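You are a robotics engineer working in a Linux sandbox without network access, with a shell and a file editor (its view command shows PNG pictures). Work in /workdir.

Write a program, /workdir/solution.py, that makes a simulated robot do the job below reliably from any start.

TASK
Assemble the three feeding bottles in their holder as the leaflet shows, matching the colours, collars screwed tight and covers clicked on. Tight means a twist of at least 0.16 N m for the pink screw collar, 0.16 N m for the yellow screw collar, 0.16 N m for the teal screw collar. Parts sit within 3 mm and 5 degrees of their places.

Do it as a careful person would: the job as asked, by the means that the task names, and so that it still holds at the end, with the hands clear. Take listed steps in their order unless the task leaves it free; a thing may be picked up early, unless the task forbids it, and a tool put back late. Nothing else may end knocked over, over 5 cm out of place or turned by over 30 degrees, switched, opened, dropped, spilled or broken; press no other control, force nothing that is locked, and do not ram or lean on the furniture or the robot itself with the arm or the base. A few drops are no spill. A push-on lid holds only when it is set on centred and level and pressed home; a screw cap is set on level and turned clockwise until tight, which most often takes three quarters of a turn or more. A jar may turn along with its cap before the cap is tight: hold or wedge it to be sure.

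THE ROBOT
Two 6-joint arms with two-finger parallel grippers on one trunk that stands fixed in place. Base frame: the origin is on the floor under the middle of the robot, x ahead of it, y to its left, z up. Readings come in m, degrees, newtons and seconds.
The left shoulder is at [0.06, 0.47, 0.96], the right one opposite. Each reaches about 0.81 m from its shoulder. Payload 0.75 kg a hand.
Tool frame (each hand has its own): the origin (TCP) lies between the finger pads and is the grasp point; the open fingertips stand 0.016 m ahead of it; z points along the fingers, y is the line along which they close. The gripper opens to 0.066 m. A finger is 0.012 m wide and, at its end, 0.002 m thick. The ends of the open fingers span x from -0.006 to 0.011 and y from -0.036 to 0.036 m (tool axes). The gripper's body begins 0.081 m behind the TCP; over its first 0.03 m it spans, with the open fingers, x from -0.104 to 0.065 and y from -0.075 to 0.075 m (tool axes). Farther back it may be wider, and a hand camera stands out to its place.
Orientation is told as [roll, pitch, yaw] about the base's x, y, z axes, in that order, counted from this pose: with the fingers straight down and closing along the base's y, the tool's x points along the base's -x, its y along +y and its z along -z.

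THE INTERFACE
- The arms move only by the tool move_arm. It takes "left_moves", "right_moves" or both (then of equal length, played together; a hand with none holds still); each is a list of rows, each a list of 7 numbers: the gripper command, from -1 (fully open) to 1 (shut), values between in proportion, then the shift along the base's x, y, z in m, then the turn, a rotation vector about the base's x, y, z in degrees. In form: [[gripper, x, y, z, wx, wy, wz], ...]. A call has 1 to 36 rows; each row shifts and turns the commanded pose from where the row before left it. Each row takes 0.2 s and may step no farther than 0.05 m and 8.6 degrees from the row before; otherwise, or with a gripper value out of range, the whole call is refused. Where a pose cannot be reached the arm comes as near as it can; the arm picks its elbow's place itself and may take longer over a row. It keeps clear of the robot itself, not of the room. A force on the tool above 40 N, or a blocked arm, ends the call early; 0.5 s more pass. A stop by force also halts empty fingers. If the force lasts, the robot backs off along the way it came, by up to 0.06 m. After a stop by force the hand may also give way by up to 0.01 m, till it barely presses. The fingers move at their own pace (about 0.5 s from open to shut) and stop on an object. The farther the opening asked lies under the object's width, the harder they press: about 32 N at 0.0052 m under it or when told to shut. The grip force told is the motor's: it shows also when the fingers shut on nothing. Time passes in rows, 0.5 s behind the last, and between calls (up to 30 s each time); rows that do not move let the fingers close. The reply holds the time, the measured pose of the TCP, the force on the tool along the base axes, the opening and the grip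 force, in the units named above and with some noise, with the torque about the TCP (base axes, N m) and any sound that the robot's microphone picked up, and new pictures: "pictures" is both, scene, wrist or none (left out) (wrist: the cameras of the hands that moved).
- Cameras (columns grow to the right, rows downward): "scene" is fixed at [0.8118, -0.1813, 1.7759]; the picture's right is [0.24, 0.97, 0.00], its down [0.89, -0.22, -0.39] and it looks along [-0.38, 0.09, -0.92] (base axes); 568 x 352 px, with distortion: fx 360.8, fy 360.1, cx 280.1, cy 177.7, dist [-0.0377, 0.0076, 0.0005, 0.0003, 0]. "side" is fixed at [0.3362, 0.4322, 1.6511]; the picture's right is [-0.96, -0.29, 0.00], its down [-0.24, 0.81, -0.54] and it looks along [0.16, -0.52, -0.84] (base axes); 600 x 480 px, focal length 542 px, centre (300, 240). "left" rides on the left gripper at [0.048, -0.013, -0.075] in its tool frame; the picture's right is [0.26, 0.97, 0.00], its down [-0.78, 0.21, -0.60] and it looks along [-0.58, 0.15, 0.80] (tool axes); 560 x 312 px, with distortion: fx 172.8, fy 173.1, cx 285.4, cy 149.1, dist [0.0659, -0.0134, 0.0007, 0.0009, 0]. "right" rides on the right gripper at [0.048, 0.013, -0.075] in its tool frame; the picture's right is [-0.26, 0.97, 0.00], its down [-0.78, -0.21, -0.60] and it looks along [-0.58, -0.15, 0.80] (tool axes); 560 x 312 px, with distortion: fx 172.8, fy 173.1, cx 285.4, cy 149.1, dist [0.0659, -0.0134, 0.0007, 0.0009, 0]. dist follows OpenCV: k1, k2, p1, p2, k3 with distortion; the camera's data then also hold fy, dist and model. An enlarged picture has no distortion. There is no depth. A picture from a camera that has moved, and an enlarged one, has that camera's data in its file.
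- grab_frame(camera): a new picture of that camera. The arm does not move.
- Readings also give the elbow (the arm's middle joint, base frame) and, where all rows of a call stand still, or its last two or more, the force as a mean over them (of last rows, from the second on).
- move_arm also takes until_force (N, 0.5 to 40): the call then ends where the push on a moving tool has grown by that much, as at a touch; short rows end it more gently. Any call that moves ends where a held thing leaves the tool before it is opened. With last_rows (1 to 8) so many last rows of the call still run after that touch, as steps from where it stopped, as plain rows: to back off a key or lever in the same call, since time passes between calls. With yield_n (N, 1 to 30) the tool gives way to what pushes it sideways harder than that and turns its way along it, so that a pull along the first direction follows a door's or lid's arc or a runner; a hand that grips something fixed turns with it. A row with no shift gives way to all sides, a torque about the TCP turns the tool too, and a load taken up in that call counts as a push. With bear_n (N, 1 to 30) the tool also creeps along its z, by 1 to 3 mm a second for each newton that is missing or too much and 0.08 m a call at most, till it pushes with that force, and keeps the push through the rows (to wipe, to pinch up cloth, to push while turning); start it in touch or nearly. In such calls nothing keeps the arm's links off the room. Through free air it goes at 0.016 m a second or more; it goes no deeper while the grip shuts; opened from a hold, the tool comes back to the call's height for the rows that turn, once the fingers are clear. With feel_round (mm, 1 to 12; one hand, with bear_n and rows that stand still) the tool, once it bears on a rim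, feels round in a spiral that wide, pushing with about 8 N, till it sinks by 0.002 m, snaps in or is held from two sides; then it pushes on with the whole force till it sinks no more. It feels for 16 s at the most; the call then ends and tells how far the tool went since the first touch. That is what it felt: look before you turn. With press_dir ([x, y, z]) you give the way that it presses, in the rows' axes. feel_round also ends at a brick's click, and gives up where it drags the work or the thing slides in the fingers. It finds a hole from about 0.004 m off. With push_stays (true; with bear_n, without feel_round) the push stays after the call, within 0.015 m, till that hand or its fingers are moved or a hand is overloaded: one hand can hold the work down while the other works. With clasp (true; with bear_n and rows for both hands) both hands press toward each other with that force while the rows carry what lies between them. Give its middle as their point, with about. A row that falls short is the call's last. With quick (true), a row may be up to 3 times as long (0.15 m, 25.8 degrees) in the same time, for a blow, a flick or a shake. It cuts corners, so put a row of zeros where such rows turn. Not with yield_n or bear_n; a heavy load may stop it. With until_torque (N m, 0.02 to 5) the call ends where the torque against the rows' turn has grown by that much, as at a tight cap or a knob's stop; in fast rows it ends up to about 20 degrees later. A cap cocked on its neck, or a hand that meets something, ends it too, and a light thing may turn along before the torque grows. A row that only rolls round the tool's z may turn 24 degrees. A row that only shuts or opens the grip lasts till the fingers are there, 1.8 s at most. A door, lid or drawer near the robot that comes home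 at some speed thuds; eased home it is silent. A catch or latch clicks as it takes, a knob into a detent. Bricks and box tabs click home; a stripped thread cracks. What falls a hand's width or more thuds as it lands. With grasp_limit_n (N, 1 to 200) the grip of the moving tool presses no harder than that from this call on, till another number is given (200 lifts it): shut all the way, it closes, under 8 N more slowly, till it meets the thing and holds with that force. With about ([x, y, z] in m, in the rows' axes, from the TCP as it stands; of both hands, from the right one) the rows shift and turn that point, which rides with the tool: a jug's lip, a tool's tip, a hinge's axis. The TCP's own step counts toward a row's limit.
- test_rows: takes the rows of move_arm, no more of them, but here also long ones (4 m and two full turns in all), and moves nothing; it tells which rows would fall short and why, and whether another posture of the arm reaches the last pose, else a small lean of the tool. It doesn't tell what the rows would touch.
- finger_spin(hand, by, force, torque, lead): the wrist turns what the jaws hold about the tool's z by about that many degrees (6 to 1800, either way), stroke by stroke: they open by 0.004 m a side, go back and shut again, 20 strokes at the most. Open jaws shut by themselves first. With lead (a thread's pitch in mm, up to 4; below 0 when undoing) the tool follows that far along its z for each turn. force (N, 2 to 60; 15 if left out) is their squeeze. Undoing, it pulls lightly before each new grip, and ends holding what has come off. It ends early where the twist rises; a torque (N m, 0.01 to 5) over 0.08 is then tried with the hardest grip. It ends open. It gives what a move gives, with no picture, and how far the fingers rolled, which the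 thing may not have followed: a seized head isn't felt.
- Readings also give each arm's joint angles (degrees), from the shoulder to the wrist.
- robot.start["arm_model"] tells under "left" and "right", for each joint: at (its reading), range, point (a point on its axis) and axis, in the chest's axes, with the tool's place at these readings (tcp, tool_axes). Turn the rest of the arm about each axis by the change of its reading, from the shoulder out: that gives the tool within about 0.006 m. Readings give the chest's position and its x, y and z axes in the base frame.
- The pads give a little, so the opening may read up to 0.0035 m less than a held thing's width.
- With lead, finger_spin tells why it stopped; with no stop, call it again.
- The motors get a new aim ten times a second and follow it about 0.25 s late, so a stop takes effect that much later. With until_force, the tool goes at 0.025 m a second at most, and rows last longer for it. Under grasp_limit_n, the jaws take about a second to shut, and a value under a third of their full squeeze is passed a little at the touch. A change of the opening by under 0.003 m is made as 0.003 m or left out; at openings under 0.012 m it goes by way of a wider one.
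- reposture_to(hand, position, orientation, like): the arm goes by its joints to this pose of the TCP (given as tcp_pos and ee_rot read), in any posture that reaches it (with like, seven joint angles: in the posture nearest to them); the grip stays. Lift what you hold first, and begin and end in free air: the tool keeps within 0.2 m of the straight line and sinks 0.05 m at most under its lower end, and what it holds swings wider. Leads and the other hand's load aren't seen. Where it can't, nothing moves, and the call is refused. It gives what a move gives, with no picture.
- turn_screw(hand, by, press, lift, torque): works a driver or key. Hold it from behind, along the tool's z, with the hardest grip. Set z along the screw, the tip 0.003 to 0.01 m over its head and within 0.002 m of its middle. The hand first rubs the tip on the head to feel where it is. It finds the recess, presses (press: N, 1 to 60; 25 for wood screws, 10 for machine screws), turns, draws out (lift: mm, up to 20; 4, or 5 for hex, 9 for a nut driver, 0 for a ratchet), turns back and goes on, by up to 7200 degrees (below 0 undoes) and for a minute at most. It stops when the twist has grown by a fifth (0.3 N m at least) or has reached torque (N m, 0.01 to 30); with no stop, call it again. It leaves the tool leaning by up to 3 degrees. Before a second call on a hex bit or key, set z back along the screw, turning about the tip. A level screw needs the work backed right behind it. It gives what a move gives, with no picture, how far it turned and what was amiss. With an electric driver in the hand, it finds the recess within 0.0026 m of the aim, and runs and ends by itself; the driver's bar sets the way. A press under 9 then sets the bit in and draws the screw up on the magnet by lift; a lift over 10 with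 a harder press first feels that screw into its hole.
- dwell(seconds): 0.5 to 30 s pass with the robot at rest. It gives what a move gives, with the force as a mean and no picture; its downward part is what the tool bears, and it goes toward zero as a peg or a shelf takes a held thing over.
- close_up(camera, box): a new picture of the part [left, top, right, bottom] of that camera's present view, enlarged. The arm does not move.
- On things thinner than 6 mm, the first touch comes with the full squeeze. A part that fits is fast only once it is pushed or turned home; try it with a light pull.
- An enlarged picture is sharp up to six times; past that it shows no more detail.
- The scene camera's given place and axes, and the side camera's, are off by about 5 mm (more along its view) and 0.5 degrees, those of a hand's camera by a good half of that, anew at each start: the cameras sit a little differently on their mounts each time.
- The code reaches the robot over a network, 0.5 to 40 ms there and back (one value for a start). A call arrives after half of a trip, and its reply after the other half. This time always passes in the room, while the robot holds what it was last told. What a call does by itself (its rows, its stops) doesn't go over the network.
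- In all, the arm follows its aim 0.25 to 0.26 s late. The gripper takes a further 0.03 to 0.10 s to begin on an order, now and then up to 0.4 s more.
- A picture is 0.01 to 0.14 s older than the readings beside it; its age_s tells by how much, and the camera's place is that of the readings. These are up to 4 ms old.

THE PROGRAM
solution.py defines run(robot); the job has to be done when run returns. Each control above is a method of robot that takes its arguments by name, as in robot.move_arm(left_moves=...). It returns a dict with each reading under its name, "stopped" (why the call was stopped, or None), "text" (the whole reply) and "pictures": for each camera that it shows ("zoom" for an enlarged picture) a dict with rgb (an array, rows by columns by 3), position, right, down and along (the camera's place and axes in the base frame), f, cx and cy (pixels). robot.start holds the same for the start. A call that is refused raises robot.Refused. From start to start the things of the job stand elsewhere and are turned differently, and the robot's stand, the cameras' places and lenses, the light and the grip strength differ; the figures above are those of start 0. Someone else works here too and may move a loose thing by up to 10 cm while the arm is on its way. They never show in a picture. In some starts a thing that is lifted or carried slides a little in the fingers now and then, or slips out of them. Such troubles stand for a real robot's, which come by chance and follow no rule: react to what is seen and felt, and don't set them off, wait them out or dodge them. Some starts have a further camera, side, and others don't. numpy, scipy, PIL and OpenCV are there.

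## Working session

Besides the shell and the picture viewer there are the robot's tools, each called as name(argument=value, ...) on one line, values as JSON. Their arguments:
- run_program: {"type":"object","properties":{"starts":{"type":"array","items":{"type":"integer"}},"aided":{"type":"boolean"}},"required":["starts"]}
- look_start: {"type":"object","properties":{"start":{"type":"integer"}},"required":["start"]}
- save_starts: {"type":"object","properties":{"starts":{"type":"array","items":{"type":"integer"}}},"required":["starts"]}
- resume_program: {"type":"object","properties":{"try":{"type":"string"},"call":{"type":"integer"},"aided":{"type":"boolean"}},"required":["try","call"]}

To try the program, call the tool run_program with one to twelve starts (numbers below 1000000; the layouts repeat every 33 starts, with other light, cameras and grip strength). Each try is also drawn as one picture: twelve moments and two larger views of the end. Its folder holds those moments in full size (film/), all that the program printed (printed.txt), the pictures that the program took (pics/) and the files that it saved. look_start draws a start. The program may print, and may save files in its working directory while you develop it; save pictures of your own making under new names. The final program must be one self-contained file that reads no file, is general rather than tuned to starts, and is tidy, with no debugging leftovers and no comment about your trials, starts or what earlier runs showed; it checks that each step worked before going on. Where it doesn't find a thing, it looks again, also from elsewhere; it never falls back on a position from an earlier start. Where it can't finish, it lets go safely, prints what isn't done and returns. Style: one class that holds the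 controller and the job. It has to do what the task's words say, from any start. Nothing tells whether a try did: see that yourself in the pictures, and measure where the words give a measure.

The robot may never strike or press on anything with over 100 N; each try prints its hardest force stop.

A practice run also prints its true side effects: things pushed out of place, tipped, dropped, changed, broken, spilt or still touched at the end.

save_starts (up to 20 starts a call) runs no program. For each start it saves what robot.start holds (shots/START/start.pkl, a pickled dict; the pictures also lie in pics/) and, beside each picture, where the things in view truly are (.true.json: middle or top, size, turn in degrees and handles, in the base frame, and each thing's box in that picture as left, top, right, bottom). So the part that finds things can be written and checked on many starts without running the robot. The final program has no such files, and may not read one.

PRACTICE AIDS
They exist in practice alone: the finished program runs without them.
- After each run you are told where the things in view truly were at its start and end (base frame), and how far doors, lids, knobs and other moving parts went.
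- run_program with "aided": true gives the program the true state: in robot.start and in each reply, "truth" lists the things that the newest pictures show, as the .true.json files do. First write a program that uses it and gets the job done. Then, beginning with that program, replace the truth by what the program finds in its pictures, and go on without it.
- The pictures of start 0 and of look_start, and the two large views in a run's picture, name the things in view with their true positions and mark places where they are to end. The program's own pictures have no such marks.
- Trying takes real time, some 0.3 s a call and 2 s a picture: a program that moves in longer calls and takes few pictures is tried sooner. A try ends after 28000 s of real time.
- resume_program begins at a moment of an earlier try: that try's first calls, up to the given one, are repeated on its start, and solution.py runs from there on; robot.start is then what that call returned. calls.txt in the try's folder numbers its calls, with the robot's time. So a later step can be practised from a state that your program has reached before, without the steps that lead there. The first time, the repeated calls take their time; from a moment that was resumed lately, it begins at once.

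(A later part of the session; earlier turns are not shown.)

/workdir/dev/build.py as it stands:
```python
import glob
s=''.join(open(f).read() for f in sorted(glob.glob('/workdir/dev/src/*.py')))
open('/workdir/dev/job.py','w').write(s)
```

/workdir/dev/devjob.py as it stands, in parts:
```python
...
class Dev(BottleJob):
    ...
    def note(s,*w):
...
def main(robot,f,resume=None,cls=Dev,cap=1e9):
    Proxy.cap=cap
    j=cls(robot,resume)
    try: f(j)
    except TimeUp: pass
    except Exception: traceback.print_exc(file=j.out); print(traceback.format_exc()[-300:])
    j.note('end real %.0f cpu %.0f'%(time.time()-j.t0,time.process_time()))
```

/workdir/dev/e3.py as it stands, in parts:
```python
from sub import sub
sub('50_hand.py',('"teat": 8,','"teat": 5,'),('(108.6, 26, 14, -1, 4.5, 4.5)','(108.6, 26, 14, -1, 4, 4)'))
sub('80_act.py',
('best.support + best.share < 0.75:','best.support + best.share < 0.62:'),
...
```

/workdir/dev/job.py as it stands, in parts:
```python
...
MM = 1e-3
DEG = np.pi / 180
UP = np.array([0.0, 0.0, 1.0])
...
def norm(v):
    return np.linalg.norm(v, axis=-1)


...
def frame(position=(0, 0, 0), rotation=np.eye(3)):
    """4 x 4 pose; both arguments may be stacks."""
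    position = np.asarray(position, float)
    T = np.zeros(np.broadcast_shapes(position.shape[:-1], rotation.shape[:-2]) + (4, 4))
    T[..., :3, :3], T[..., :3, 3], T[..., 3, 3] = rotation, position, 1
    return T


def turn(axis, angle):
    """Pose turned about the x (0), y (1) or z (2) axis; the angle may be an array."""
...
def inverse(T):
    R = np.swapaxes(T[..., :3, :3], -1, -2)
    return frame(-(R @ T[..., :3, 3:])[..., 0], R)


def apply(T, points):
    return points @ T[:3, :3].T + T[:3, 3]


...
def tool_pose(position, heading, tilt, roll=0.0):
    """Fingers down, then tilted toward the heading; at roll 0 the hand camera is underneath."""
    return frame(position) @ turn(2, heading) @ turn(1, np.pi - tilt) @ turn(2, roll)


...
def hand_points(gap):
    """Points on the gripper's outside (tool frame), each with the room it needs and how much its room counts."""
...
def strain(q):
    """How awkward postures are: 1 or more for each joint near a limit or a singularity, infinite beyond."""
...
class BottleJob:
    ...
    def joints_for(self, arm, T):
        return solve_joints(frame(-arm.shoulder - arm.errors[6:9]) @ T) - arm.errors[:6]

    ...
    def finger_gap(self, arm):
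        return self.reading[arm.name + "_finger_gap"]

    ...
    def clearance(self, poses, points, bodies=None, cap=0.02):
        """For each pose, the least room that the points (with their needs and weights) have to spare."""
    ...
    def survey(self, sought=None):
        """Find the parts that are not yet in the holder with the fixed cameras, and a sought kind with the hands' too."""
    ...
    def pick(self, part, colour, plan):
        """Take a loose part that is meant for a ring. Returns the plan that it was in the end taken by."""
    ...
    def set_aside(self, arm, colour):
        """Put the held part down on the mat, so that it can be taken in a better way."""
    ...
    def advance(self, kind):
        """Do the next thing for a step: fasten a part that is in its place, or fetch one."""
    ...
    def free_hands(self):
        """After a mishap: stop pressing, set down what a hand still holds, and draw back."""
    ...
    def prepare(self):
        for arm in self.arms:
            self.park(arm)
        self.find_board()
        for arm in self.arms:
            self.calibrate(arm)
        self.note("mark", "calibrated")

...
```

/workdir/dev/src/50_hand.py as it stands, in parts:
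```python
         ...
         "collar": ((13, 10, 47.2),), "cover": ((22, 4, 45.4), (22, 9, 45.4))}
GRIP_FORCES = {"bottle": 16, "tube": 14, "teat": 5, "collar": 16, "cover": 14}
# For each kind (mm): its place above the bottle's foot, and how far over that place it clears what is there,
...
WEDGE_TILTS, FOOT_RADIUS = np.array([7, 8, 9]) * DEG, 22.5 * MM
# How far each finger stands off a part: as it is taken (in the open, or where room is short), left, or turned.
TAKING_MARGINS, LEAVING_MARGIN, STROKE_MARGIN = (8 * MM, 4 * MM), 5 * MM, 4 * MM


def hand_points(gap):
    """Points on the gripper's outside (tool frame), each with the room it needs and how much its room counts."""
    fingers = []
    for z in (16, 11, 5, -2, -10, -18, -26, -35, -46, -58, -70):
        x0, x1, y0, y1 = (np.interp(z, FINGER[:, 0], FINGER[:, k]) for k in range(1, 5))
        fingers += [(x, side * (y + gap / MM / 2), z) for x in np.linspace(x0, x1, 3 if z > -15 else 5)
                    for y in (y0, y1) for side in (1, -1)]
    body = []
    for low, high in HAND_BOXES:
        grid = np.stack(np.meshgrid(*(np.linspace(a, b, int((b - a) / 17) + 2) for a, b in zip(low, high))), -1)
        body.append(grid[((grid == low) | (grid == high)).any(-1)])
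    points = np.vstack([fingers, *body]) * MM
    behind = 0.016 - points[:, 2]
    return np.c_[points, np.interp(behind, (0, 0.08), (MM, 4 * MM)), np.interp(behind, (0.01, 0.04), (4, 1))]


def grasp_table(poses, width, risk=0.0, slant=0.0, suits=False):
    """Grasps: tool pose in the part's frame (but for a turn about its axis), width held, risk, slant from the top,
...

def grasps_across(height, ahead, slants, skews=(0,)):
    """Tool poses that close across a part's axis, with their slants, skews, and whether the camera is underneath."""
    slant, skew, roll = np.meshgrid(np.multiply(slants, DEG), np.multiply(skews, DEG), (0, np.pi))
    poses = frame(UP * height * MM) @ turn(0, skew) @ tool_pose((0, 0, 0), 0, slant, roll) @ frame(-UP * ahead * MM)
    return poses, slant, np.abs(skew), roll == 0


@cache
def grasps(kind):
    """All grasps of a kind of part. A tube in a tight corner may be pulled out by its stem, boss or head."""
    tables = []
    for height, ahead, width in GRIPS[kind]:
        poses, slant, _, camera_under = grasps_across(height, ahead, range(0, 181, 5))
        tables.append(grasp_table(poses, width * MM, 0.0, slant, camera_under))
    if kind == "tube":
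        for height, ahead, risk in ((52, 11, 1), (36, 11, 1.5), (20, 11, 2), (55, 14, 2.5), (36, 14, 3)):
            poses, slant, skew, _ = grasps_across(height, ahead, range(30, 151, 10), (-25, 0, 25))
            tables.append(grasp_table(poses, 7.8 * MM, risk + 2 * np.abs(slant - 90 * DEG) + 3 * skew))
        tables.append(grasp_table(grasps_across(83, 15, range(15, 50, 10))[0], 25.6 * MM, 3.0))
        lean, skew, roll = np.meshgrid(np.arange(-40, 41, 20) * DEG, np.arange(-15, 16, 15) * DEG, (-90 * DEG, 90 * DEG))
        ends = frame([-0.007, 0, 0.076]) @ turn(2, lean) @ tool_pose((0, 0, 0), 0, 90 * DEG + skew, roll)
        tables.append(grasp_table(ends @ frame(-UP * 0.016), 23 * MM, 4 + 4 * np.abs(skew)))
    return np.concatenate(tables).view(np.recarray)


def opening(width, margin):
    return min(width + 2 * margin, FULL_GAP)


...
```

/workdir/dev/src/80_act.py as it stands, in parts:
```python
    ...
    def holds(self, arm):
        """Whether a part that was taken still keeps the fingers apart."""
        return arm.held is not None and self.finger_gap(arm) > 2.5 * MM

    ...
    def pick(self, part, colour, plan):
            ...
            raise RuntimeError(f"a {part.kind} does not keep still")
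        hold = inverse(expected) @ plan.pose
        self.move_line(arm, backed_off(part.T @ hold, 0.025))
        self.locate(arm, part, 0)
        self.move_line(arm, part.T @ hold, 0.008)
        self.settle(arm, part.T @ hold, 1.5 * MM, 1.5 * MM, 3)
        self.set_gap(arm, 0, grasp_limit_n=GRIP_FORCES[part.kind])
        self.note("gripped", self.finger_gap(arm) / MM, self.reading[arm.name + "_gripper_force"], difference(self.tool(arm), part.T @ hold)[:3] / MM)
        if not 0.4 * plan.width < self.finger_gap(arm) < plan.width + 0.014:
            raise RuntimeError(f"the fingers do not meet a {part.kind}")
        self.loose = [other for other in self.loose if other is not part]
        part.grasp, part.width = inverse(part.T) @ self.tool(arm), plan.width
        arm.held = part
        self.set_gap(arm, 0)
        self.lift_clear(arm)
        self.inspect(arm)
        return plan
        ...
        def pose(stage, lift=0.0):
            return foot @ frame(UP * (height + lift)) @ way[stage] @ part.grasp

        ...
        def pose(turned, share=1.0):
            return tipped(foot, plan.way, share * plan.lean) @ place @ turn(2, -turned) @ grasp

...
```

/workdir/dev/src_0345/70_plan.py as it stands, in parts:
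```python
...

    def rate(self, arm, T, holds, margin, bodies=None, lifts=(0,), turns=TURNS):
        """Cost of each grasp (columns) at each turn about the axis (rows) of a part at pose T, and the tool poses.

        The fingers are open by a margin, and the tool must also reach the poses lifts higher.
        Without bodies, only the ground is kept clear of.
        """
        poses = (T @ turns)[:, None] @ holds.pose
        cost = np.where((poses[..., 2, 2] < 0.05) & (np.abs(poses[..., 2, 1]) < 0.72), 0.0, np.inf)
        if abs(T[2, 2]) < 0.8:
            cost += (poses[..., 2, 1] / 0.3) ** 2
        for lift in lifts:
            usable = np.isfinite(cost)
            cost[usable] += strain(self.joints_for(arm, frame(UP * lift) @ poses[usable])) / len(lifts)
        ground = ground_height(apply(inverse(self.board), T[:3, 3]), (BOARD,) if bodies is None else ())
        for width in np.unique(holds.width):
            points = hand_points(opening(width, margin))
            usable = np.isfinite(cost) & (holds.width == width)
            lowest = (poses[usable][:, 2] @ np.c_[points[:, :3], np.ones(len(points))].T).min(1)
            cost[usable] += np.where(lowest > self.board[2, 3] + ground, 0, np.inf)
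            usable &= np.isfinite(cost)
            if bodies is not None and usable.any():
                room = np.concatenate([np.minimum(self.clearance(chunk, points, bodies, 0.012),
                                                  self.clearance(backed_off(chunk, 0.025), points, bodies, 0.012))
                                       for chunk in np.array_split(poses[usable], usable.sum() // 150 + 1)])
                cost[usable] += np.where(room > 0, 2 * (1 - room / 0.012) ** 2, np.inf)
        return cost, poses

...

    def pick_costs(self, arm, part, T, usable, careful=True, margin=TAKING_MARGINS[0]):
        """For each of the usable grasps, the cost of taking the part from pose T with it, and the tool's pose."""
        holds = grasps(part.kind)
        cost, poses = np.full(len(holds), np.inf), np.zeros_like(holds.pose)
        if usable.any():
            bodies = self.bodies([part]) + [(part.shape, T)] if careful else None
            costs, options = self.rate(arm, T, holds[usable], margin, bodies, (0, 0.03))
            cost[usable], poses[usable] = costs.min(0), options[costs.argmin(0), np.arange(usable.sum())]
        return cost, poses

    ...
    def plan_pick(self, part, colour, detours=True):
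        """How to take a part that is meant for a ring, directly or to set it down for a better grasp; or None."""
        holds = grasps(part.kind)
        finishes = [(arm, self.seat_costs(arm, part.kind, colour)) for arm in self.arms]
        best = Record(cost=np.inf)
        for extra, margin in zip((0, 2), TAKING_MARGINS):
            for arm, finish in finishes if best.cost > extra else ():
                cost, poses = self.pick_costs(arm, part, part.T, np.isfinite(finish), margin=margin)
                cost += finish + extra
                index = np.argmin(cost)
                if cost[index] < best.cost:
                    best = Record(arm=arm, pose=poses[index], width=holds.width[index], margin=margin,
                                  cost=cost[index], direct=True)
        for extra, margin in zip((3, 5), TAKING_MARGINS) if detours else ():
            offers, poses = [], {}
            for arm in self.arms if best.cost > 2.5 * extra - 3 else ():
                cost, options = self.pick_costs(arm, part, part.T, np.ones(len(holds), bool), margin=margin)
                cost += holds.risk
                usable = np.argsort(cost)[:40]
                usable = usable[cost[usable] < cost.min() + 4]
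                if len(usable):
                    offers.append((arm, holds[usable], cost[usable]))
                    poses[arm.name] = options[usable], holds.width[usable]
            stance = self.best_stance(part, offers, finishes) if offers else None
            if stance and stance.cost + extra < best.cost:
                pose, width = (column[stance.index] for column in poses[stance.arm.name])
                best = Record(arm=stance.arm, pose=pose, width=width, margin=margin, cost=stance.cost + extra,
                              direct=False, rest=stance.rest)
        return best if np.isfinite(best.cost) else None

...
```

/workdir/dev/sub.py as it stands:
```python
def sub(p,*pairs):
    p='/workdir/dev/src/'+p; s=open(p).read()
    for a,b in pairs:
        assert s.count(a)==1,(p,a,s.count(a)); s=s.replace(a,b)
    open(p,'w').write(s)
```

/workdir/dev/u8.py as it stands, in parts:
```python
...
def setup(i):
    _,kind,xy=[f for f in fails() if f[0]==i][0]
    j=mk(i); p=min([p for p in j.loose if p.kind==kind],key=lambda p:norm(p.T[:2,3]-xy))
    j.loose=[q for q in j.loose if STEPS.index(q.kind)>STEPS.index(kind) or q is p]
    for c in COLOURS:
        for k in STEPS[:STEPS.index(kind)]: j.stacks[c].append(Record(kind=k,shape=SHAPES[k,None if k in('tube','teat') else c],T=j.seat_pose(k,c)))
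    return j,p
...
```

```bash
cd /workdir/dev; cat > u9.py <<'EOF'
from u8 import *
i=int(sys.argv[1]); j,p=setup(i); arm=j.arms[0]; rng=np.random.default_rng(0); N=300000
U=lambda a,b:rng.uniform(a,b,N)
def test(name,P,gap,**cols):
  q=j.joints_for(arm,P); s=np.maximum(strain(q),strain(j.joints_for(arm,frame(UP*.02)@P))); ok=np.flatnonzero((s<9)&(P[:,2,2]<0)&(np.abs(P[:,2,1])<.72))[:9000]; print(name,len(ok))
  if not len(ok): return
  pts=hand_points(gap); pts[:,4]=1; pts[:,3]*=0
  room=np.concatenate([j.clearance(c,pts,None,.012) for c in np.array_split(P[ok],len(ok)//150+1)])
  for k in np.argsort(-np.minimum(room,.0035)+s[ok]*2e-4)[:5]:
    a=ok[k]; print('  room %.1f strain %.1f'%(room[k]*1e3,s[a]),' '.join('%s %.0f'%(n,v[a]) for n,v in cols.items()),'ytilt %.0f'%np.degrees(np.arcsin(P[a,2,1])),np.degrees(q[a]).round())
ah,sl,sk,ro,tu=U(8,13),U(15,165),U(-12,12),rng.integers(0,2,N)*180.,U(0,360)
test('flange',p.T@turn(2,tu*DEG)@frame(UP*77.5*MM)@turn(0,sk*DEG)@turn(1,np.pi-sl*DEG)@turn(2,ro*DEG)@frame(-UP*ah[:,None]*MM),.0362+.012,ahead=ah,slant=sl,skew=sk,roll=ro)
d,sk,le=U(4,11),U(-35,35),U(-45,45)
test('ends',p.T@turn(2,tu*DEG)@frame(np.c_[-d,0*d,76+0*d]*MM)@turn(2,le*DEG)@turn(1,np.pi/2-sk*DEG)@turn(2,(ro-90)*DEG)@frame(-UP*.016),.023+.014,depth=d,skew=sk,lean=le,roll=ro)
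EOF
(python u9.py 4 > v/a.txt & python u9.py 18 > v/b.txt; wait); cat v/a.txt v/b.txt
```

```text
flange 4178
  room -12.6 strain 2.1 ahead 8 slant 109 skew 11 roll 0 ytilt 32 [-28.  67.  40. -16.  34.  79.]
  room -12.7 strain 1.8 ahead 8 slant 111 skew 11 roll 0 ytilt 33 [-28.  66.  43. -19.  31.  82.]
  room -12.8 strain 1.7 ahead 9 slant 116 skew 12 roll 180 ytilt -35 [-26.  65.  47. -34.  28. -81.]
  room -12.8 strain 1.8 ahead 9 slant 114 skew 8 roll 0 ytilt 30 [-26.  67.  43. -29.  32.  89.]
  room -12.8 strain 1.6 ahead 9 slant 127 skew 10 roll 180 ytilt -36 [-23.  67.  49. -62.  30. -54.]
ends 9000
  room -3.5 strain 6.1 depth 11 skew 7 lean 30 roll 180 ytilt 17 [-32.  68.  33.   6.  46. 138.]
  room -4.1 strain 4.6 depth 10 skew 15 lean 32 roll 180 ytilt 25 [-28.  67.  36. -10.  42. 152.]
  room -4.5 strain 3.7 depth 10 skew 12 lean 43 roll 180 ytilt 22 [-30.  67.  37.  -3.  41. 146.]
  room -4.5 strain 3.6 depth 10 skew 13 lean 39 roll 180 ytilt 23 [-29.  66.  38.  -6.  40. 149.]
  room -4.5 strain 4.7 depth 11 skew 7 lean 17 roll 180 ytilt 18 [-32.  67.  35.   5.  45. 139.]
flange 2875
  room 3.5 strain 2.8 ahead 13 slant 122 skew 8 roll 180 ytilt 19 [-16.  68.  42.  16.  31. 127.]
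  room 3.4 strain 2.8 ahead 12 slant 122 skew 10 roll 180 ytilt 18 [-16.  68.  42.  16.  31. 128.]
  room 2.9 strain 2.0 ahead 13 slant 120 skew 12 roll 0 ytilt -20 [-14.  67.  42.   8.  30. -44.]
  room 2.9 strain 3.0 ahead 11 slant 122 skew 12 roll 180 ytilt 18 [-15.  68.  42.  13.  30. 133.]
  room 2.6 strain 3.2 ahead 11 slant 122 skew 10 roll 180 ytilt 19 [-15.  68.  41.  15.  31. 130.]
ends 9000
  room 3.0 strain 1.8 depth 11 skew 11 lean 5 roll 180 ytilt 9 [ -3.  68.  48. -65.  37.  97.]
  room 2.5 strain 1.6 depth 11 skew 12 lean -18 roll 180 ytilt 9 [ -3.  68.  50. -73.  36. 104.]
  room 2.3 strain 1.9 depth 10 skew 11 lean 15 roll 180 ytilt 9 [ -4.  68.  46. -55.  37.  88.]
  room 2.3 strain 1.6 depth 11 skew 13 lean 3 roll 0 ytilt -11 [ -5.  67.  45. -48.  36. -98.]
  room 2.0 strain 1.4 depth 11 skew 13 lean -6 roll 180 ytilt 10 [ -4.  66.  51. -67.  34.  99.]
```

```bash
cd /workdir/dev; cp -r src src_0510; cat > e5.py <<'EOF'
from sub import sub
sub('50_hand.py',
('''GRIP_FORCES =''','''# The same for a part that lies so badly that it must first be taken somewhere else and set down in the open.
SPARE_GRIPS = {"bottle": ((16, 11, 50), (36, 11, 50), (101, 11, 37.4)), "tube": ((77.5, 12, 36.2),),
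               "teat": ((1.5, 12, 36.6), (35, 12, 11.8)), "collar": ((8, 13, 47.2),),
               "cover": ((9, 12, 46), (32, 12, 45))}
GRIP_FORCES ='''),
('''# How far each finger stands off a part: as it is taken (in the open, or where room is short), left, or turned.
TAKING_MARGINS, LEAVING_MARGIN, STROKE_MARGIN = (8 * MM, 4 * MM), 5 * MM, 4 * MM
''','''# How far each finger stands off a part: as it is taken (in the open, or where room is short), left, or turned.
OPEN_MARGIN, TIGHT_MARGIN, LEAVING_MARGIN, STROKE_MARGIN = 8 * MM, 4 * MM, 5 * MM, 4 * MM
# Grasps from this risk on are a last resort, and then the fingers may brush what is round the part by so much.
LAST_RESORT, BRUSH = 7, 3 * MM
'''),
('''def hand_points(gap):''','''def hand_points(gap, brush=0.0):'''),
('''np.interp(behind, (0, 0.08), (MM, 4 * MM)), ''','''np.interp(behind, (0, 0.08), (MM, 4 * MM)) - brush, '''),
('''def grasps(kind):''','''def grasps(kind):'''),
('''@cache
def grasps''','''def grasps_along(depth, leans, skews):
    """Tool poses that pinch a tube's head from both ends, with the fingertips so far from its axis, and their skews."""
    lean, skew, roll = np.meshgrid(np.multiply(leans, DEG), np.multiply(skews, DEG), (-90 * DEG, 90 * DEG))
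    ends = frame([-depth * MM, 0, 0.076]) @ turn(2, lean) @ tool_pose((0, 0, 0), 0, 90 * DEG + skew, roll)
    return ends @ frame(-UP * 0.016), np.abs(skew)


@cache
def grasps'''),
('''    if kind == "tube":
        for height, ahead, risk in''','''    for height, ahead, width in SPARE_GRIPS[kind]:
        poses, _, skew, _ = grasps_across(height, ahead, range(0, 181, 5), (-10, 0, 10))
        tables.append(grasp_table(poses, width * MM, np.where(skew > 0, LAST_RESORT, 3.0)))
    if kind == "tube":
        for height, ahead, risk in'''),
('''        lean, skew, roll = np.meshgrid(np.arange(-40, 41, 20) * DEG, np.arange(-15, 16, 15) * DEG, (-90 * DEG, 90 * DEG))
        ends = frame([-0.007, 0, 0.076]) @ turn(2, lean) @ tool_pose((0, 0, 0), 0, 90 * DEG + skew, roll)
        tables.append(grasp_table(ends @ frame(-UP * 0.016), 23 * MM, 4 + 4 * np.abs(skew)))
''','''        poses, skew = grasps_along(7, range(-40, 41, 20), (-15, 0, 15))
        tables.append(grasp_table(poses, 23 * MM, 4 + 4 * skew))
        for depth, risk in ((9, 0), (11.5, 1), (14, 3)):
            poses, skew = grasps_along(depth, range(-42, 43, 6), range(-20, 21, 5))
            tables.append(grasp_table(poses, 21 * MM, LAST_RESORT + risk + 4 * skew))
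        poses, slant, skew, _ = grasps_across(54, 13.5, range(40, 141, 5), range(-25, 26, 10))
        tables.append(grasp_table(poses, 7.8 * MM, LAST_RESORT + 2 * np.abs(slant - 90 * DEG) + 3 * skew))
'''))
sub('70_plan.py',
('bodies=None, lifts=(0,), turns=TURNS):','bodies=None, lifts=(0,), turns=TURNS, brush=0.0):'),
('points = hand_points(opening(width, margin))','points = hand_points(opening(width, margin), brush)'),
('careful=True, margin=TAKING_MARGINS[0]):','careful=True, margin=OPEN_MARGIN, brush=0.0):'),
('margin, bodies, (0, 0.03))\n            cost[usable], poses','margin, bodies, (0, 0.03), brush=brush)\n            cost[usable], poses'),
('for extra, margin in zip((0, 2), TAKING_MARGINS):','for extra, margin in ((0, OPEN_MARGIN), (2, TIGHT_MARGIN)):'),
('''        for extra, margin in zip((3, 5), TAKING_MARGINS) if detours else ():
''','''        for extra, margin, brush in ((3, OPEN_MARGIN, 0), (5, TIGHT_MARGIN, 0), (9, TIGHT_MARGIN, BRUSH))[:3 * detours]:
'''),
('''np.ones(len(holds), bool), margin=margin)''','''(holds.risk < LAST_RESORT) | (brush > 0), True,
                                                margin, brush)'''))
sub('80_act.py',('if not 0.4 * plan.width < self.finger_gap(arm) < plan.width + 0.014:','if not max(plan.width - 0.018, 2.5 * MM) < self.finger_gap(arm) < plan.width + 0.014:'))
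EOF
python e5.py; python build.py; cat > u10.py <<'EOF'
from u8 import *
def describe(j,p,pl):
    G=inverse(p.T)@pl.pose; tip=apply(G,UP*.016); pts=hand_points(opening(pl.width,pl.margin)); pts[:,3]=0; pts[:,4]=1
    return f"{pl.arm.name[0]}{pl.cost:.1f} w{pl.width*1e3:.0f} m{pl.margin*1e3:.0f} tip(r{np.hypot(*tip[:2])*1e3:.0f},h{tip[2]*1e3:.0f}) room{j.clearance(pl.pose[None],pts)[0]*1e3:.1f} q{np.degrees(j.joints_for(pl.arm,pl.pose))[[1,2,4]].round().astype(int)}"
if __name__=='__main__':
  for i in map(int,sys.argv[1:]):
    j,p=setup(i); o=f'{i} {p.kind}:'; t0=time.time()
    for dx in (-5,0,5):
        for a in j.arms: a.errors[6]=dx*MM
        pl=j.plan_pick(p,p.colour or 'pink'); o+=' | '+(describe(j,p,pl) if pl else 'FAIL')
    print(o,'%.0fs'%(time.time()-t0),flush=True)
EOF
(python u10.py 4 0 6 17 20 22 > v/a.txt & python u10.py 18 23 25 27 28 31 > v/b.txt; wait); cat v/a.txt v/b.txt
```

```text
4 tube: | FAIL | FAIL | l29.5 w21 m4 tip(r14,h76) room-0.6 q[66 36 44] 9s
0 tube: | l7.7 w26 m8 tip(r1,h82) room3.5 q[60 51 52] | l7.6 w26 m8 tip(r1,h82) room3.5 q[59 54 51] | l7.5 w26 m8 tip(r1,h82) room3.5 q[57 56 50] 5s
6 tube: | l9.3 w23 m8 tip(r7,h76) room3.0 q[56 52 71] | l9.2 w23 m8 tip(r7,h76) room3.0 q[55 55 70] | l9.2 w23 m8 tip(r7,h76) room3.0 q[53 57 69] 20s
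17 tube: | l9.2 w23 m8 tip(r7,h76) room7.6 q[52 60 55] | l9.2 w23 m8 tip(r7,h76) room7.6 q[51 62 54] | l9.2 w23 m8 tip(r7,h76) room7.6 q[50 64 53] 12s
20 tube: | l11.5 w23 m8 tip(r7,h76) room4.2 q[63 38 62] | l10.9 w23 m8 tip(r7,h76) room4.2 q[61 42 61] | l10.4 w23 m8 tip(r7,h76) room4.2 q[60 45 59] 13s
22 tube: | l8.2 w8 m8 tip(r5,h52) room2.1 q[65 40 63] | l7.7 w8 m8 tip(r5,h52) room2.1 q[63 43 61] | l7.3 w8 m8 tip(r5,h52) room2.1 q[62 46 60] 15s
18 tube: | l19.2 w36 m4 tip(r3,h79) room0.2 q[68 43 27] | l18.6 w36 m4 tip(r4,h79) room0.2 q[68 40 32] | l18.0 w36 m4 tip(r4,h79) room0.2 q[66 44 30] 12s
23 cover: | r8.5 w45 m8 tip(r3,h29) room8.5 q[68 46 24] | r8.2 w45 m8 tip(r3,h29) room8.4 q[68 43 29] | r7.0 w45 m8 tip(r4,h16) room8.4 q[68 50 20] 5s
25 tube: | l7.6 w8 m8 tip(r5,h52) room4.0 q[ 32 104  25] | l7.6 w8 m8 tip(r5,h52) room4.0 q[ 32 105  25] | l7.7 w8 m8 tip(r5,h52) room4.0 q[ 31 106  24] 25s
27 tube: | l10.7 w23 m8 tip(r7,h76) room3.0 q[58 53 62] | l10.3 w8 m8 tip(r2,h55) room2.5 q[65 40 71] | l9.7 w8 m8 tip(r2,h55) room2.5 q[63 44 70] 21s
28 bottle: | l5.5 w50 m8 tip(r11,h62) room8.5 q[62 50 34] | l5.5 w50 m8 tip(r11,h62) room8.5 q[61 53 33] | l5.2 w50 m8 tip(r11,h61) room6.0 q[61 50 37] 8s
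31 tube: | l7.8 w8 m8 tip(r5,h36) room1.7 q[61 47 77] | l7.6 w8 m8 tip(r5,h36) room1.7 q[59 50 76] | l7.5 w8 m8 tip(r5,h36) room1.7 q[58 52 74] 7s
```

```bash
cd /workdir/dev; cat > e6.py <<'EOF'
from sub import sub
sub('50_hand.py',
('def grasps_along(depth, leans, skews):','def grasps_along(height, depth, leans, skews):'),
('frame([-depth * MM, 0, 0.076])','frame([-depth * MM, 0, height * MM])'),
('grasps_along(7, range','grasps_along(76, 7, range'),
('''        for depth, risk in ((9, 0), (11.5, 1), (14, 3)):
            poses, skew = grasps_along(depth, range(-42, 43, 6), range(-20, 21, 5))
            tables.append(grasp_table(poses, 21 * MM, LAST_RESORT + risk + 4 * skew))
''','''        for height, depth, width, risk in ((76.5, 10, 21, 0), (74.5, 13.8, 9, 2)):
            poses, skew = grasps_along(height, depth, range(-42, 43, 3), range(-24, 25, 4))
            tables.append(grasp_table(poses, width * MM, LAST_RESORT + risk + 4 * skew))
'''))
EOF
python e6.py; python build.py; (python u10.py 4  > v/a.txt & python u10.py 18 > v/b.txt; wait); cat v/a.txt v/b.txt
```

```text
4 tube: | l27.2 w9 m4 tip(r14,h74) room-0.9 q[66 37 41] | l26.4 w9 m4 tip(r14,h74) room-0.9 q[65 40 39] | l26.0 w9 m4 tip(r14,h74) room-0.9 q[63 43 37] 14s
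18 tube: | l19.2 w36 m4 tip(r3,h79) room0.2 q[68 43 27] | l18.6 w36 m4 tip(r4,h79) room0.2 q[68 40 32] | l18.0 w36 m4 tip(r4,h79) room0.2 q[66 44 30] 14s
```

```bash
cd /workdir; cat > solution.py <<'EOF'
import sys
sys.path.insert(0,'/workdir/dev')
from devjob import *
def hard(j):
    j.prepare()
    for n in range(7):
        try:
            j.free_hands(); j.survey()
            reach=lambda p:min(norm((apply(p.T,p.shape.anchor)-a.shoulder)[:2]) for a in j.arms)
            p=max([p for p in j.loose if p.kind in('tube','cover')],key=reach); j.note('hardest',p.kind,reach(p),apply(inverse(j.board)@p.T,p.shape.anchor)*1e3)
            plan=j.plan_pick(p,'pink')
            if plan is None:
                j.note('no plan'); j.advance('bottle'); continue
            if plan.direct: return
            plan=j.pick(p,'pink',plan); j.set_aside(plan.arm,'pink'); j.note('mark','aside'); return
        except j.MISHAPS as m: j.note('mishap',m)
def run(robot): main(robot,hard,cap=420)
EOF
```

```text
(no output)
```

run_program(starts=[103,136,117,150,155])

```text
start 103: the program ran to its end; ended at 342 s after 219 calls; force stops 0; side effects: feed board is still touched; picture: runs/024_start103/film.png
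truly, at the start (base frame, m): pink feeding bottle middle [0.589, 0.331, 0.765], turned 175.0 degrees; blue vent tube middle [0.442, 0.034, 0.764], turned 109.0 degrees; silicone teat middle [0.715, -0.379, 0.767], turned -31.0 degrees; yellow feeding bottle middle [0.402, -0.083, 0.805], turned -169.0 degrees; blue vent tube middle [0.672, 0.136, 0.764], turned 10.0 degrees; silicone teat middle [0.433, -0.149, 0.773], turned -11.0 degrees; teal feeding bottle middle [0.434, 0.218, 0.805], turned -124.0 degrees; blue vent tube middle [0.523, 0.079, 0.764], turned 24.0 degrees; silicone teat middle [0.403, -0.491, 0.751], turned -145.0 degrees; pink screw collar middle [0.418, -0.332, 0.763], turned -80.0 degrees; pink teat cover middle [0.403, -0.234, 0.776], turned -127.0 degrees; yellow screw collar middle [0.56, -0.263, 0.763], turned -90.0 degrees; yellow teat cover middle [0.631, -0.378, 0.776], turned -61.0 degrees; teal screw collar middle [0.56, -0.34, 0.763], turned -90.0 degrees; teal teat cover middle [0.514, -0.418, 0.776], turned -85.0 degrees; bottle work board middle [0.535, -0.095, 0.767], turned -90.0 degrees
truly, at the end (base frame, m): pink feeding bottle middle [0.589, 0.331, 0.765], turned 175.0 degrees; blue vent tube middle [0.441, 0.034, 0.764], turned 109.0 degrees; silicone teat middle [0.715, -0.379, 0.767], turned -31.0 degrees; yellow feeding bottle middle [0.402, -0.083, 0.805], turned -169.0 degrees; blue vent tube middle [0.704, 0.157, 0.757], turned -160.0 degrees; silicone teat middle [0.433, -0.149, 0.773], turned -11.0 degrees; teal feeding bottle middle [0.434, 0.218, 0.805], turned -124.0 degrees; blue vent tube middle [0.523, 0.079, 0.764], turned 24.0 degrees; silicone teat middle [0.403, -0.491, 0.751], turned -145.0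 degrees; pink screw collar middle [0.418, -0.332, 0.763], turned -80.0 degrees; pink teat cover middle [0.403, -0.234, 0.776], turned -127.0 degrees; yellow screw collar middle [0.56, -0.263, 0.763], turned -90.0 degrees; yellow teat cover middle [0.631, -0.378, 0.776], turned -61.0 degrees; teal screw collar middle [0.56, -0.34, 0.763], turned -90.0 degrees; teal teat cover middle [0.514, -0.418, 0.776], turned -85.0 degrees; bottle leaflet middle [0.827, -0.022, 0.873], turned -93.0 degrees

start 136: the program ran to its end; ended at 359 s after 236 calls; force stops 0; side effects: none; picture: runs/024_start136/film.png
truly, at the start (base frame, m): pink feeding bottle middle [0.589, 0.331, 0.765], turned 175.0 degrees; blue vent tube middle [0.442, 0.034, 0.764], turned 109.0 degrees; silicone teat middle [0.715, -0.379, 0.767], turned -31.0 degrees; yellow feeding bottle middle [0.402, -0.083, 0.805], turned -169.0 degrees; blue vent tube middle [0.672, 0.136, 0.764], turned 10.0 degrees; silicone teat middle [0.433, -0.149, 0.773], turned -11.0 degrees; teal feeding bottle middle [0.434, 0.218, 0.805], turned -124.0 degrees; blue vent tube middle [0.523, 0.079, 0.764], turned 24.0 degrees; silicone teat middle [0.403, -0.491, 0.751], turned -145.0 degrees; pink screw collar middle [0.418, -0.332, 0.763], turned -80.0 degrees; pink teat cover middle [0.403, -0.234, 0.776], turned -127.0 degrees; yellow screw collar middle [0.56, -0.263, 0.763], turned -90.0 degrees; yellow teat cover middle [0.631, -0.378, 0.776], turned -61.0 degrees; teal screw collar middle [0.56, -0.34, 0.763], turned -90.0 degrees; teal teat cover middle [0.514, -0.418, 0.776], turned -85.0 degrees; bottle work board middle [0.535, -0.095, 0.767], turned -90.0 degrees
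truly, at the end (base frame, m): pink feeding bottle middle [0.589, 0.331, 0.765], turned 175.0 degrees; blue vent tube middle [0.442, 0.034, 0.764], turned 109.0 degrees; silicone teat middle [0.715, -0.379, 0.767], turned -31.0 degrees; yellow feeding bottle middle [0.402, -0.083, 0.805], turned -169.0 degrees; blue vent tube middle [0.68, 0.14, 0.764], turned -2.0 degrees; silicone teat middle [0.433, -0.149, 0.773], turned -11.0 degrees; teal feeding bottle middle [0.434, 0.218, 0.805], turned -124.0 degrees; blue vent tube middle [0.523, 0.079, 0.764], turned 24.0 degrees; silicone teat middle [0.403, -0.491, 0.751], turned -145.0 degrees; pink screw collar middle [0.418, -0.332, 0.763], turned -80.0 degrees; pink teat cover middle [0.403, -0.234, 0.776], turned -127.0 degrees; yellow screw collar middle [0.56, -0.263, 0.763], turned -90.0 degrees; yellow teat cover middle [0.631, -0.378, 0.776], turned -61.0 degrees; teal screw collar middle [0.56, -0.34, 0.763], turned -90.0 degrees; teal teat cover middle [0.514, -0.418, 0.776], turned -85.0 degrees; bottle leaflet middle [0.827, -0.022, 0.873], turned -93.0 degrees

start 117: the program ran to its end; ended at 125 s after 77 calls; force stops 0; side effects: none; picture: runs/024_start117/film.png
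truly, at the start (base frame, m): pink feeding bottle middle [0.526, 0.266, 0.805], turned -80.0 degrees; blue vent tube middle [0.458, 0.055, 0.764], turned -29.0 degrees; silicone teat middle [0.541, -0.445, 0.751], turned -66.0 degrees; yellow feeding bottle middle [0.599, 0.156, 0.805], turned -149.0 degrees; blue vent tube middle [0.733, 0.288, 0.757], turned 118.0 degrees; silicone teat middle [0.528, -0.251, 0.773], turned -45.0 degrees; teal feeding bottle middle [0.601, 0.38, 0.765], turned -180.0 degrees; blue vent tube middle [0.436, 0.22, 0.76], turned 98.0 degrees; silicone teat middle [0.447, -0.326, 0.773], turned 179.0 degrees; pink screw collar middle [0.537, -0.323, 0.763], turned -25.0 degrees; pink teat cover middle [0.619, -0.347, 0.776], turned -74.0 degrees; yellow screw collar middle [0.434, -0.229, 0.763], turned -62.0 degrees; yellow teat cover middle [0.727, -0.342, 0.776], turned -147.0 degrees; teal screw collar middle [0.47, -0.087, 0.763], turned 5.0 degrees; teal teat cover middle [0.639, -0.225, 0.776], turned 5.0 degrees; bottle work board middle [0.585, -0.045, 0.767], turned -90.0 degrees
truly, at the end (base frame, m): pink feeding bottle middle [0.526, 0.266, 0.805], turned -80.0 degrees; blue vent tube middle [0.458, 0.055, 0.764], turned -29.0 degrees; silicone teat middle [0.541, -0.445, 0.751], turned -66.0 degrees; yellow feeding bottle middle [0.599, 0.156, 0.805], turned -150.0 degrees; blue vent tube middle [0.499, 0.153, 0.764], turned 137.0 degrees; silicone teat middle [0.528, -0.251, 0.773], turned -45.0 degrees; teal feeding bottle middle [0.601, 0.38, 0.765], turned -180.0 degrees; blue vent tube middle [0.436, 0.22, 0.76], turned 98.0 degrees; silicone teat middle [0.447, -0.326, 0.773], turned 179.0 degrees; pink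 screw collar middle [0.537, -0.323, 0.763], turned -25.0 degrees; pink teat cover middle [0.619, -0.347, 0.776], turned -74.0 degrees; yellow screw collar middle [0.434, -0.229, 0.763], turned -62.0 degrees; yellow teat cover middle [0.727, -0.342, 0.776], turned -147.0 degrees; teal screw collar middle [0.47, -0.087, 0.763], turned 5.0 degrees; teal teat cover middle [0.639, -0.225, 0.776], turned 5.0 degrees; bottle work board middle [0.585, -0.045, 0.767], turned -90.0 degrees

start 150: the program ran to its end; ended at 123 s after 73 calls; force stops 0; side effects: none; picture: runs/024_start150/film.png
truly, at the start (base frame, m): pink feeding bottle middle [0.526, 0.266, 0.805], turned -80.0 degrees; blue vent tube middle [0.458, 0.055, 0.764], turned -29.0 degrees; silicone teat middle [0.541, -0.445, 0.751], turned -66.0 degrees; yellow feeding bottle middle [0.599, 0.156, 0.805], turned -149.0 degrees; blue vent tube middle [0.732, 0.289, 0.757], turned 118.0 degrees; silicone teat middle [0.528, -0.251, 0.773], turned -45.0 degrees; teal feeding bottle middle [0.601, 0.381, 0.765], turned -180.0 degrees; blue vent tube middle [0.436, 0.221, 0.76], turned 98.0 degrees; silicone teat middle [0.447, -0.326, 0.773], turned 179.0 degrees; pink screw collar middle [0.537, -0.323, 0.763], turned -25.0 degrees; pink teat cover middle [0.619, -0.347, 0.776], turned -74.0 degrees; yellow screw collar middle [0.434, -0.229, 0.763], turned -62.0 degrees; yellow teat cover middle [0.727, -0.342, 0.776], turned -147.0 degrees; teal screw collar middle [0.47, -0.087, 0.763], turned 5.0 degrees; teal teat cover middle [0.639, -0.225, 0.776], turned 5.0 degrees
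truly, at the end (base frame, m): pink feeding bottle middle [0.526, 0.266, 0.805], turned -80.0 degrees; blue vent tube middle [0.458, 0.055, 0.764], turned -29.0 degrees; silicone teat middle [0.541, -0.445, 0.751], turned -66.0 degrees; yellow feeding bottle middle [0.599, 0.156, 0.805], turned -149.0 degrees; blue vent tube middle [0.5, 0.0, 0.764], turned 16.0 degrees; silicone teat middle [0.528, -0.251, 0.773], turned -45.0 degrees; teal feeding bottle middle [0.601, 0.381, 0.765], turned -180.0 degrees; blue vent tube middle [0.436, 0.22, 0.76], turned 98.0 degrees; silicone teat middle [0.447, -0.326, 0.773], turned 179.0 degrees; pink screw collar middle [0.537, -0.323, 0.763], turned -25.0 degrees; pink teat cover middle [0.619, -0.347, 0.776], turned -74.0 degrees; yellow screw collar middle [0.434, -0.229, 0.763], turned -62.0 degrees; yellow teat cover middle [0.727, -0.342, 0.776], turned -147.0 degrees; teal screw collar middle [0.47, -0.087, 0.763], turned 5.0 degrees; teal teat cover middle [0.639, -0.225, 0.776], turned 5.0 degrees; bottle work board middle [0.585, -0.045, 0.767], turned -90.0 degrees

start 155: the program ran to its end; ended at 116 s after 71 calls; force stops 0; side effects: none; picture: runs/024_start155/film.png
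truly, at the start (base frame, m): pink feeding bottle middle [0.364, -0.06, 0.805], turned 145.0 degrees; blue vent tube middle [0.351, 0.028, 0.764], turned 167.0 degrees; silicone teat middle [0.332, -0.301, 0.773], turned 106.0 degrees; yellow feeding bottle middle [0.337, 0.105, 0.805], turned -171.0 degrees; blue vent tube middle [0.398, 0.198, 0.764], turned 171.0 degrees; silicone teat middle [0.34, -0.243, 0.773], turned 164.0 degrees; teal feeding bottle middle [0.478, 0.186, 0.805], turned -81.0 degrees; blue vent tube middle [0.366, 0.297, 0.764], turned 80.0 degrees; silicone teat middle [0.471, -0.382, 0.773], turned 116.0 degrees; pink screw collar middle [0.495, -0.317, 0.763], turned -10.0 degrees; pink teat cover middle [0.583, -0.228, 0.776], turned 61.0 degrees; yellow screw collar middle [0.51, -0.213, 0.763], turned -90.0 degrees; yellow teat cover middle [0.78, -0.331, 0.763], turned -97.0 degrees; teal screw collar middle [0.331, -0.367, 0.763], turned -175.0 degrees; teal teat cover middle [0.415, -0.288, 0.776], turned 133.0 degrees; bottle work board middle [0.485, -0.045, 0.767], turned -90.0 degrees
truly, at the end (base frame, m): pink feeding bottle middle [0.364, -0.06, 0.805], turned 145.0 degrees; blue vent tube middle [0.35, 0.028, 0.764], turned 167.0 degrees; silicone teat middle [0.332, -0.301, 0.773], turned 106.0 degrees; yellow feeding bottle middle [0.337, 0.105, 0.805], turned -171.0 degrees; blue vent tube middle [0.396, 0.198, 0.764], turned 171.0 degrees; silicone teat middle [0.34, -0.243, 0.773], turned 164.0 degrees; teal feeding bottle middle [0.478, 0.186, 0.805], turned -81.0 degrees; blue vent tube middle [0.366, 0.298, 0.764], turned 80.0 degrees; silicone teat middle [0.471, -0.382, 0.773], turned 116.0 degrees;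 pink screw collar middle [0.495, -0.317, 0.763], turned -10.0 degrees; pink teat cover middle [0.583, -0.228, 0.776], turned 61.0 degrees; yellow screw collar middle [0.51, -0.213, 0.763], turned -90.0 degrees; yellow teat cover middle [0.424, -0.106, 0.776], turned -85.0 degrees; teal screw collar middle [0.331, -0.367, 0.763], turned -175.0 degrees; teal teat cover middle [0.415, -0.288, 0.776], turned 133.0 degrees; bottle holder middle [0.51, -0.045, 0.768], turned -90.0 degrees
```

```bash
cd /workdir; ls runs | tail -20; wc -l dev/src/*; cd dev; python build.py; python final.py
```

```text
022_start109
022_start110
022_start111
022_start112
022_start113
022_start114
022_start115
023_start116
023_start118
023_start119
023_start120
023_start121
023_start122
023_start123
023_start124
024_start103
024_start117
024_start136
024_start150
024_start155
   128 dev/src/10_geometry.py
    60 dev/src/20_colours.py
   122 dev/src/30_shapes.py
   563 dev/src/40_vision.py
   137 dev/src/50_hand.py
   407 dev/src/60_job.py
   199 dev/src/70_plan.py
   487 dev/src/80_act.py
  2103 total
unused: ['axis_frame']
unused in board_edges {'T'}
long lines: [567, 669, 737, 835, 1352, 1592, 1628, 1703, 1790, 1899, 1976, 1999] total 2078
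```

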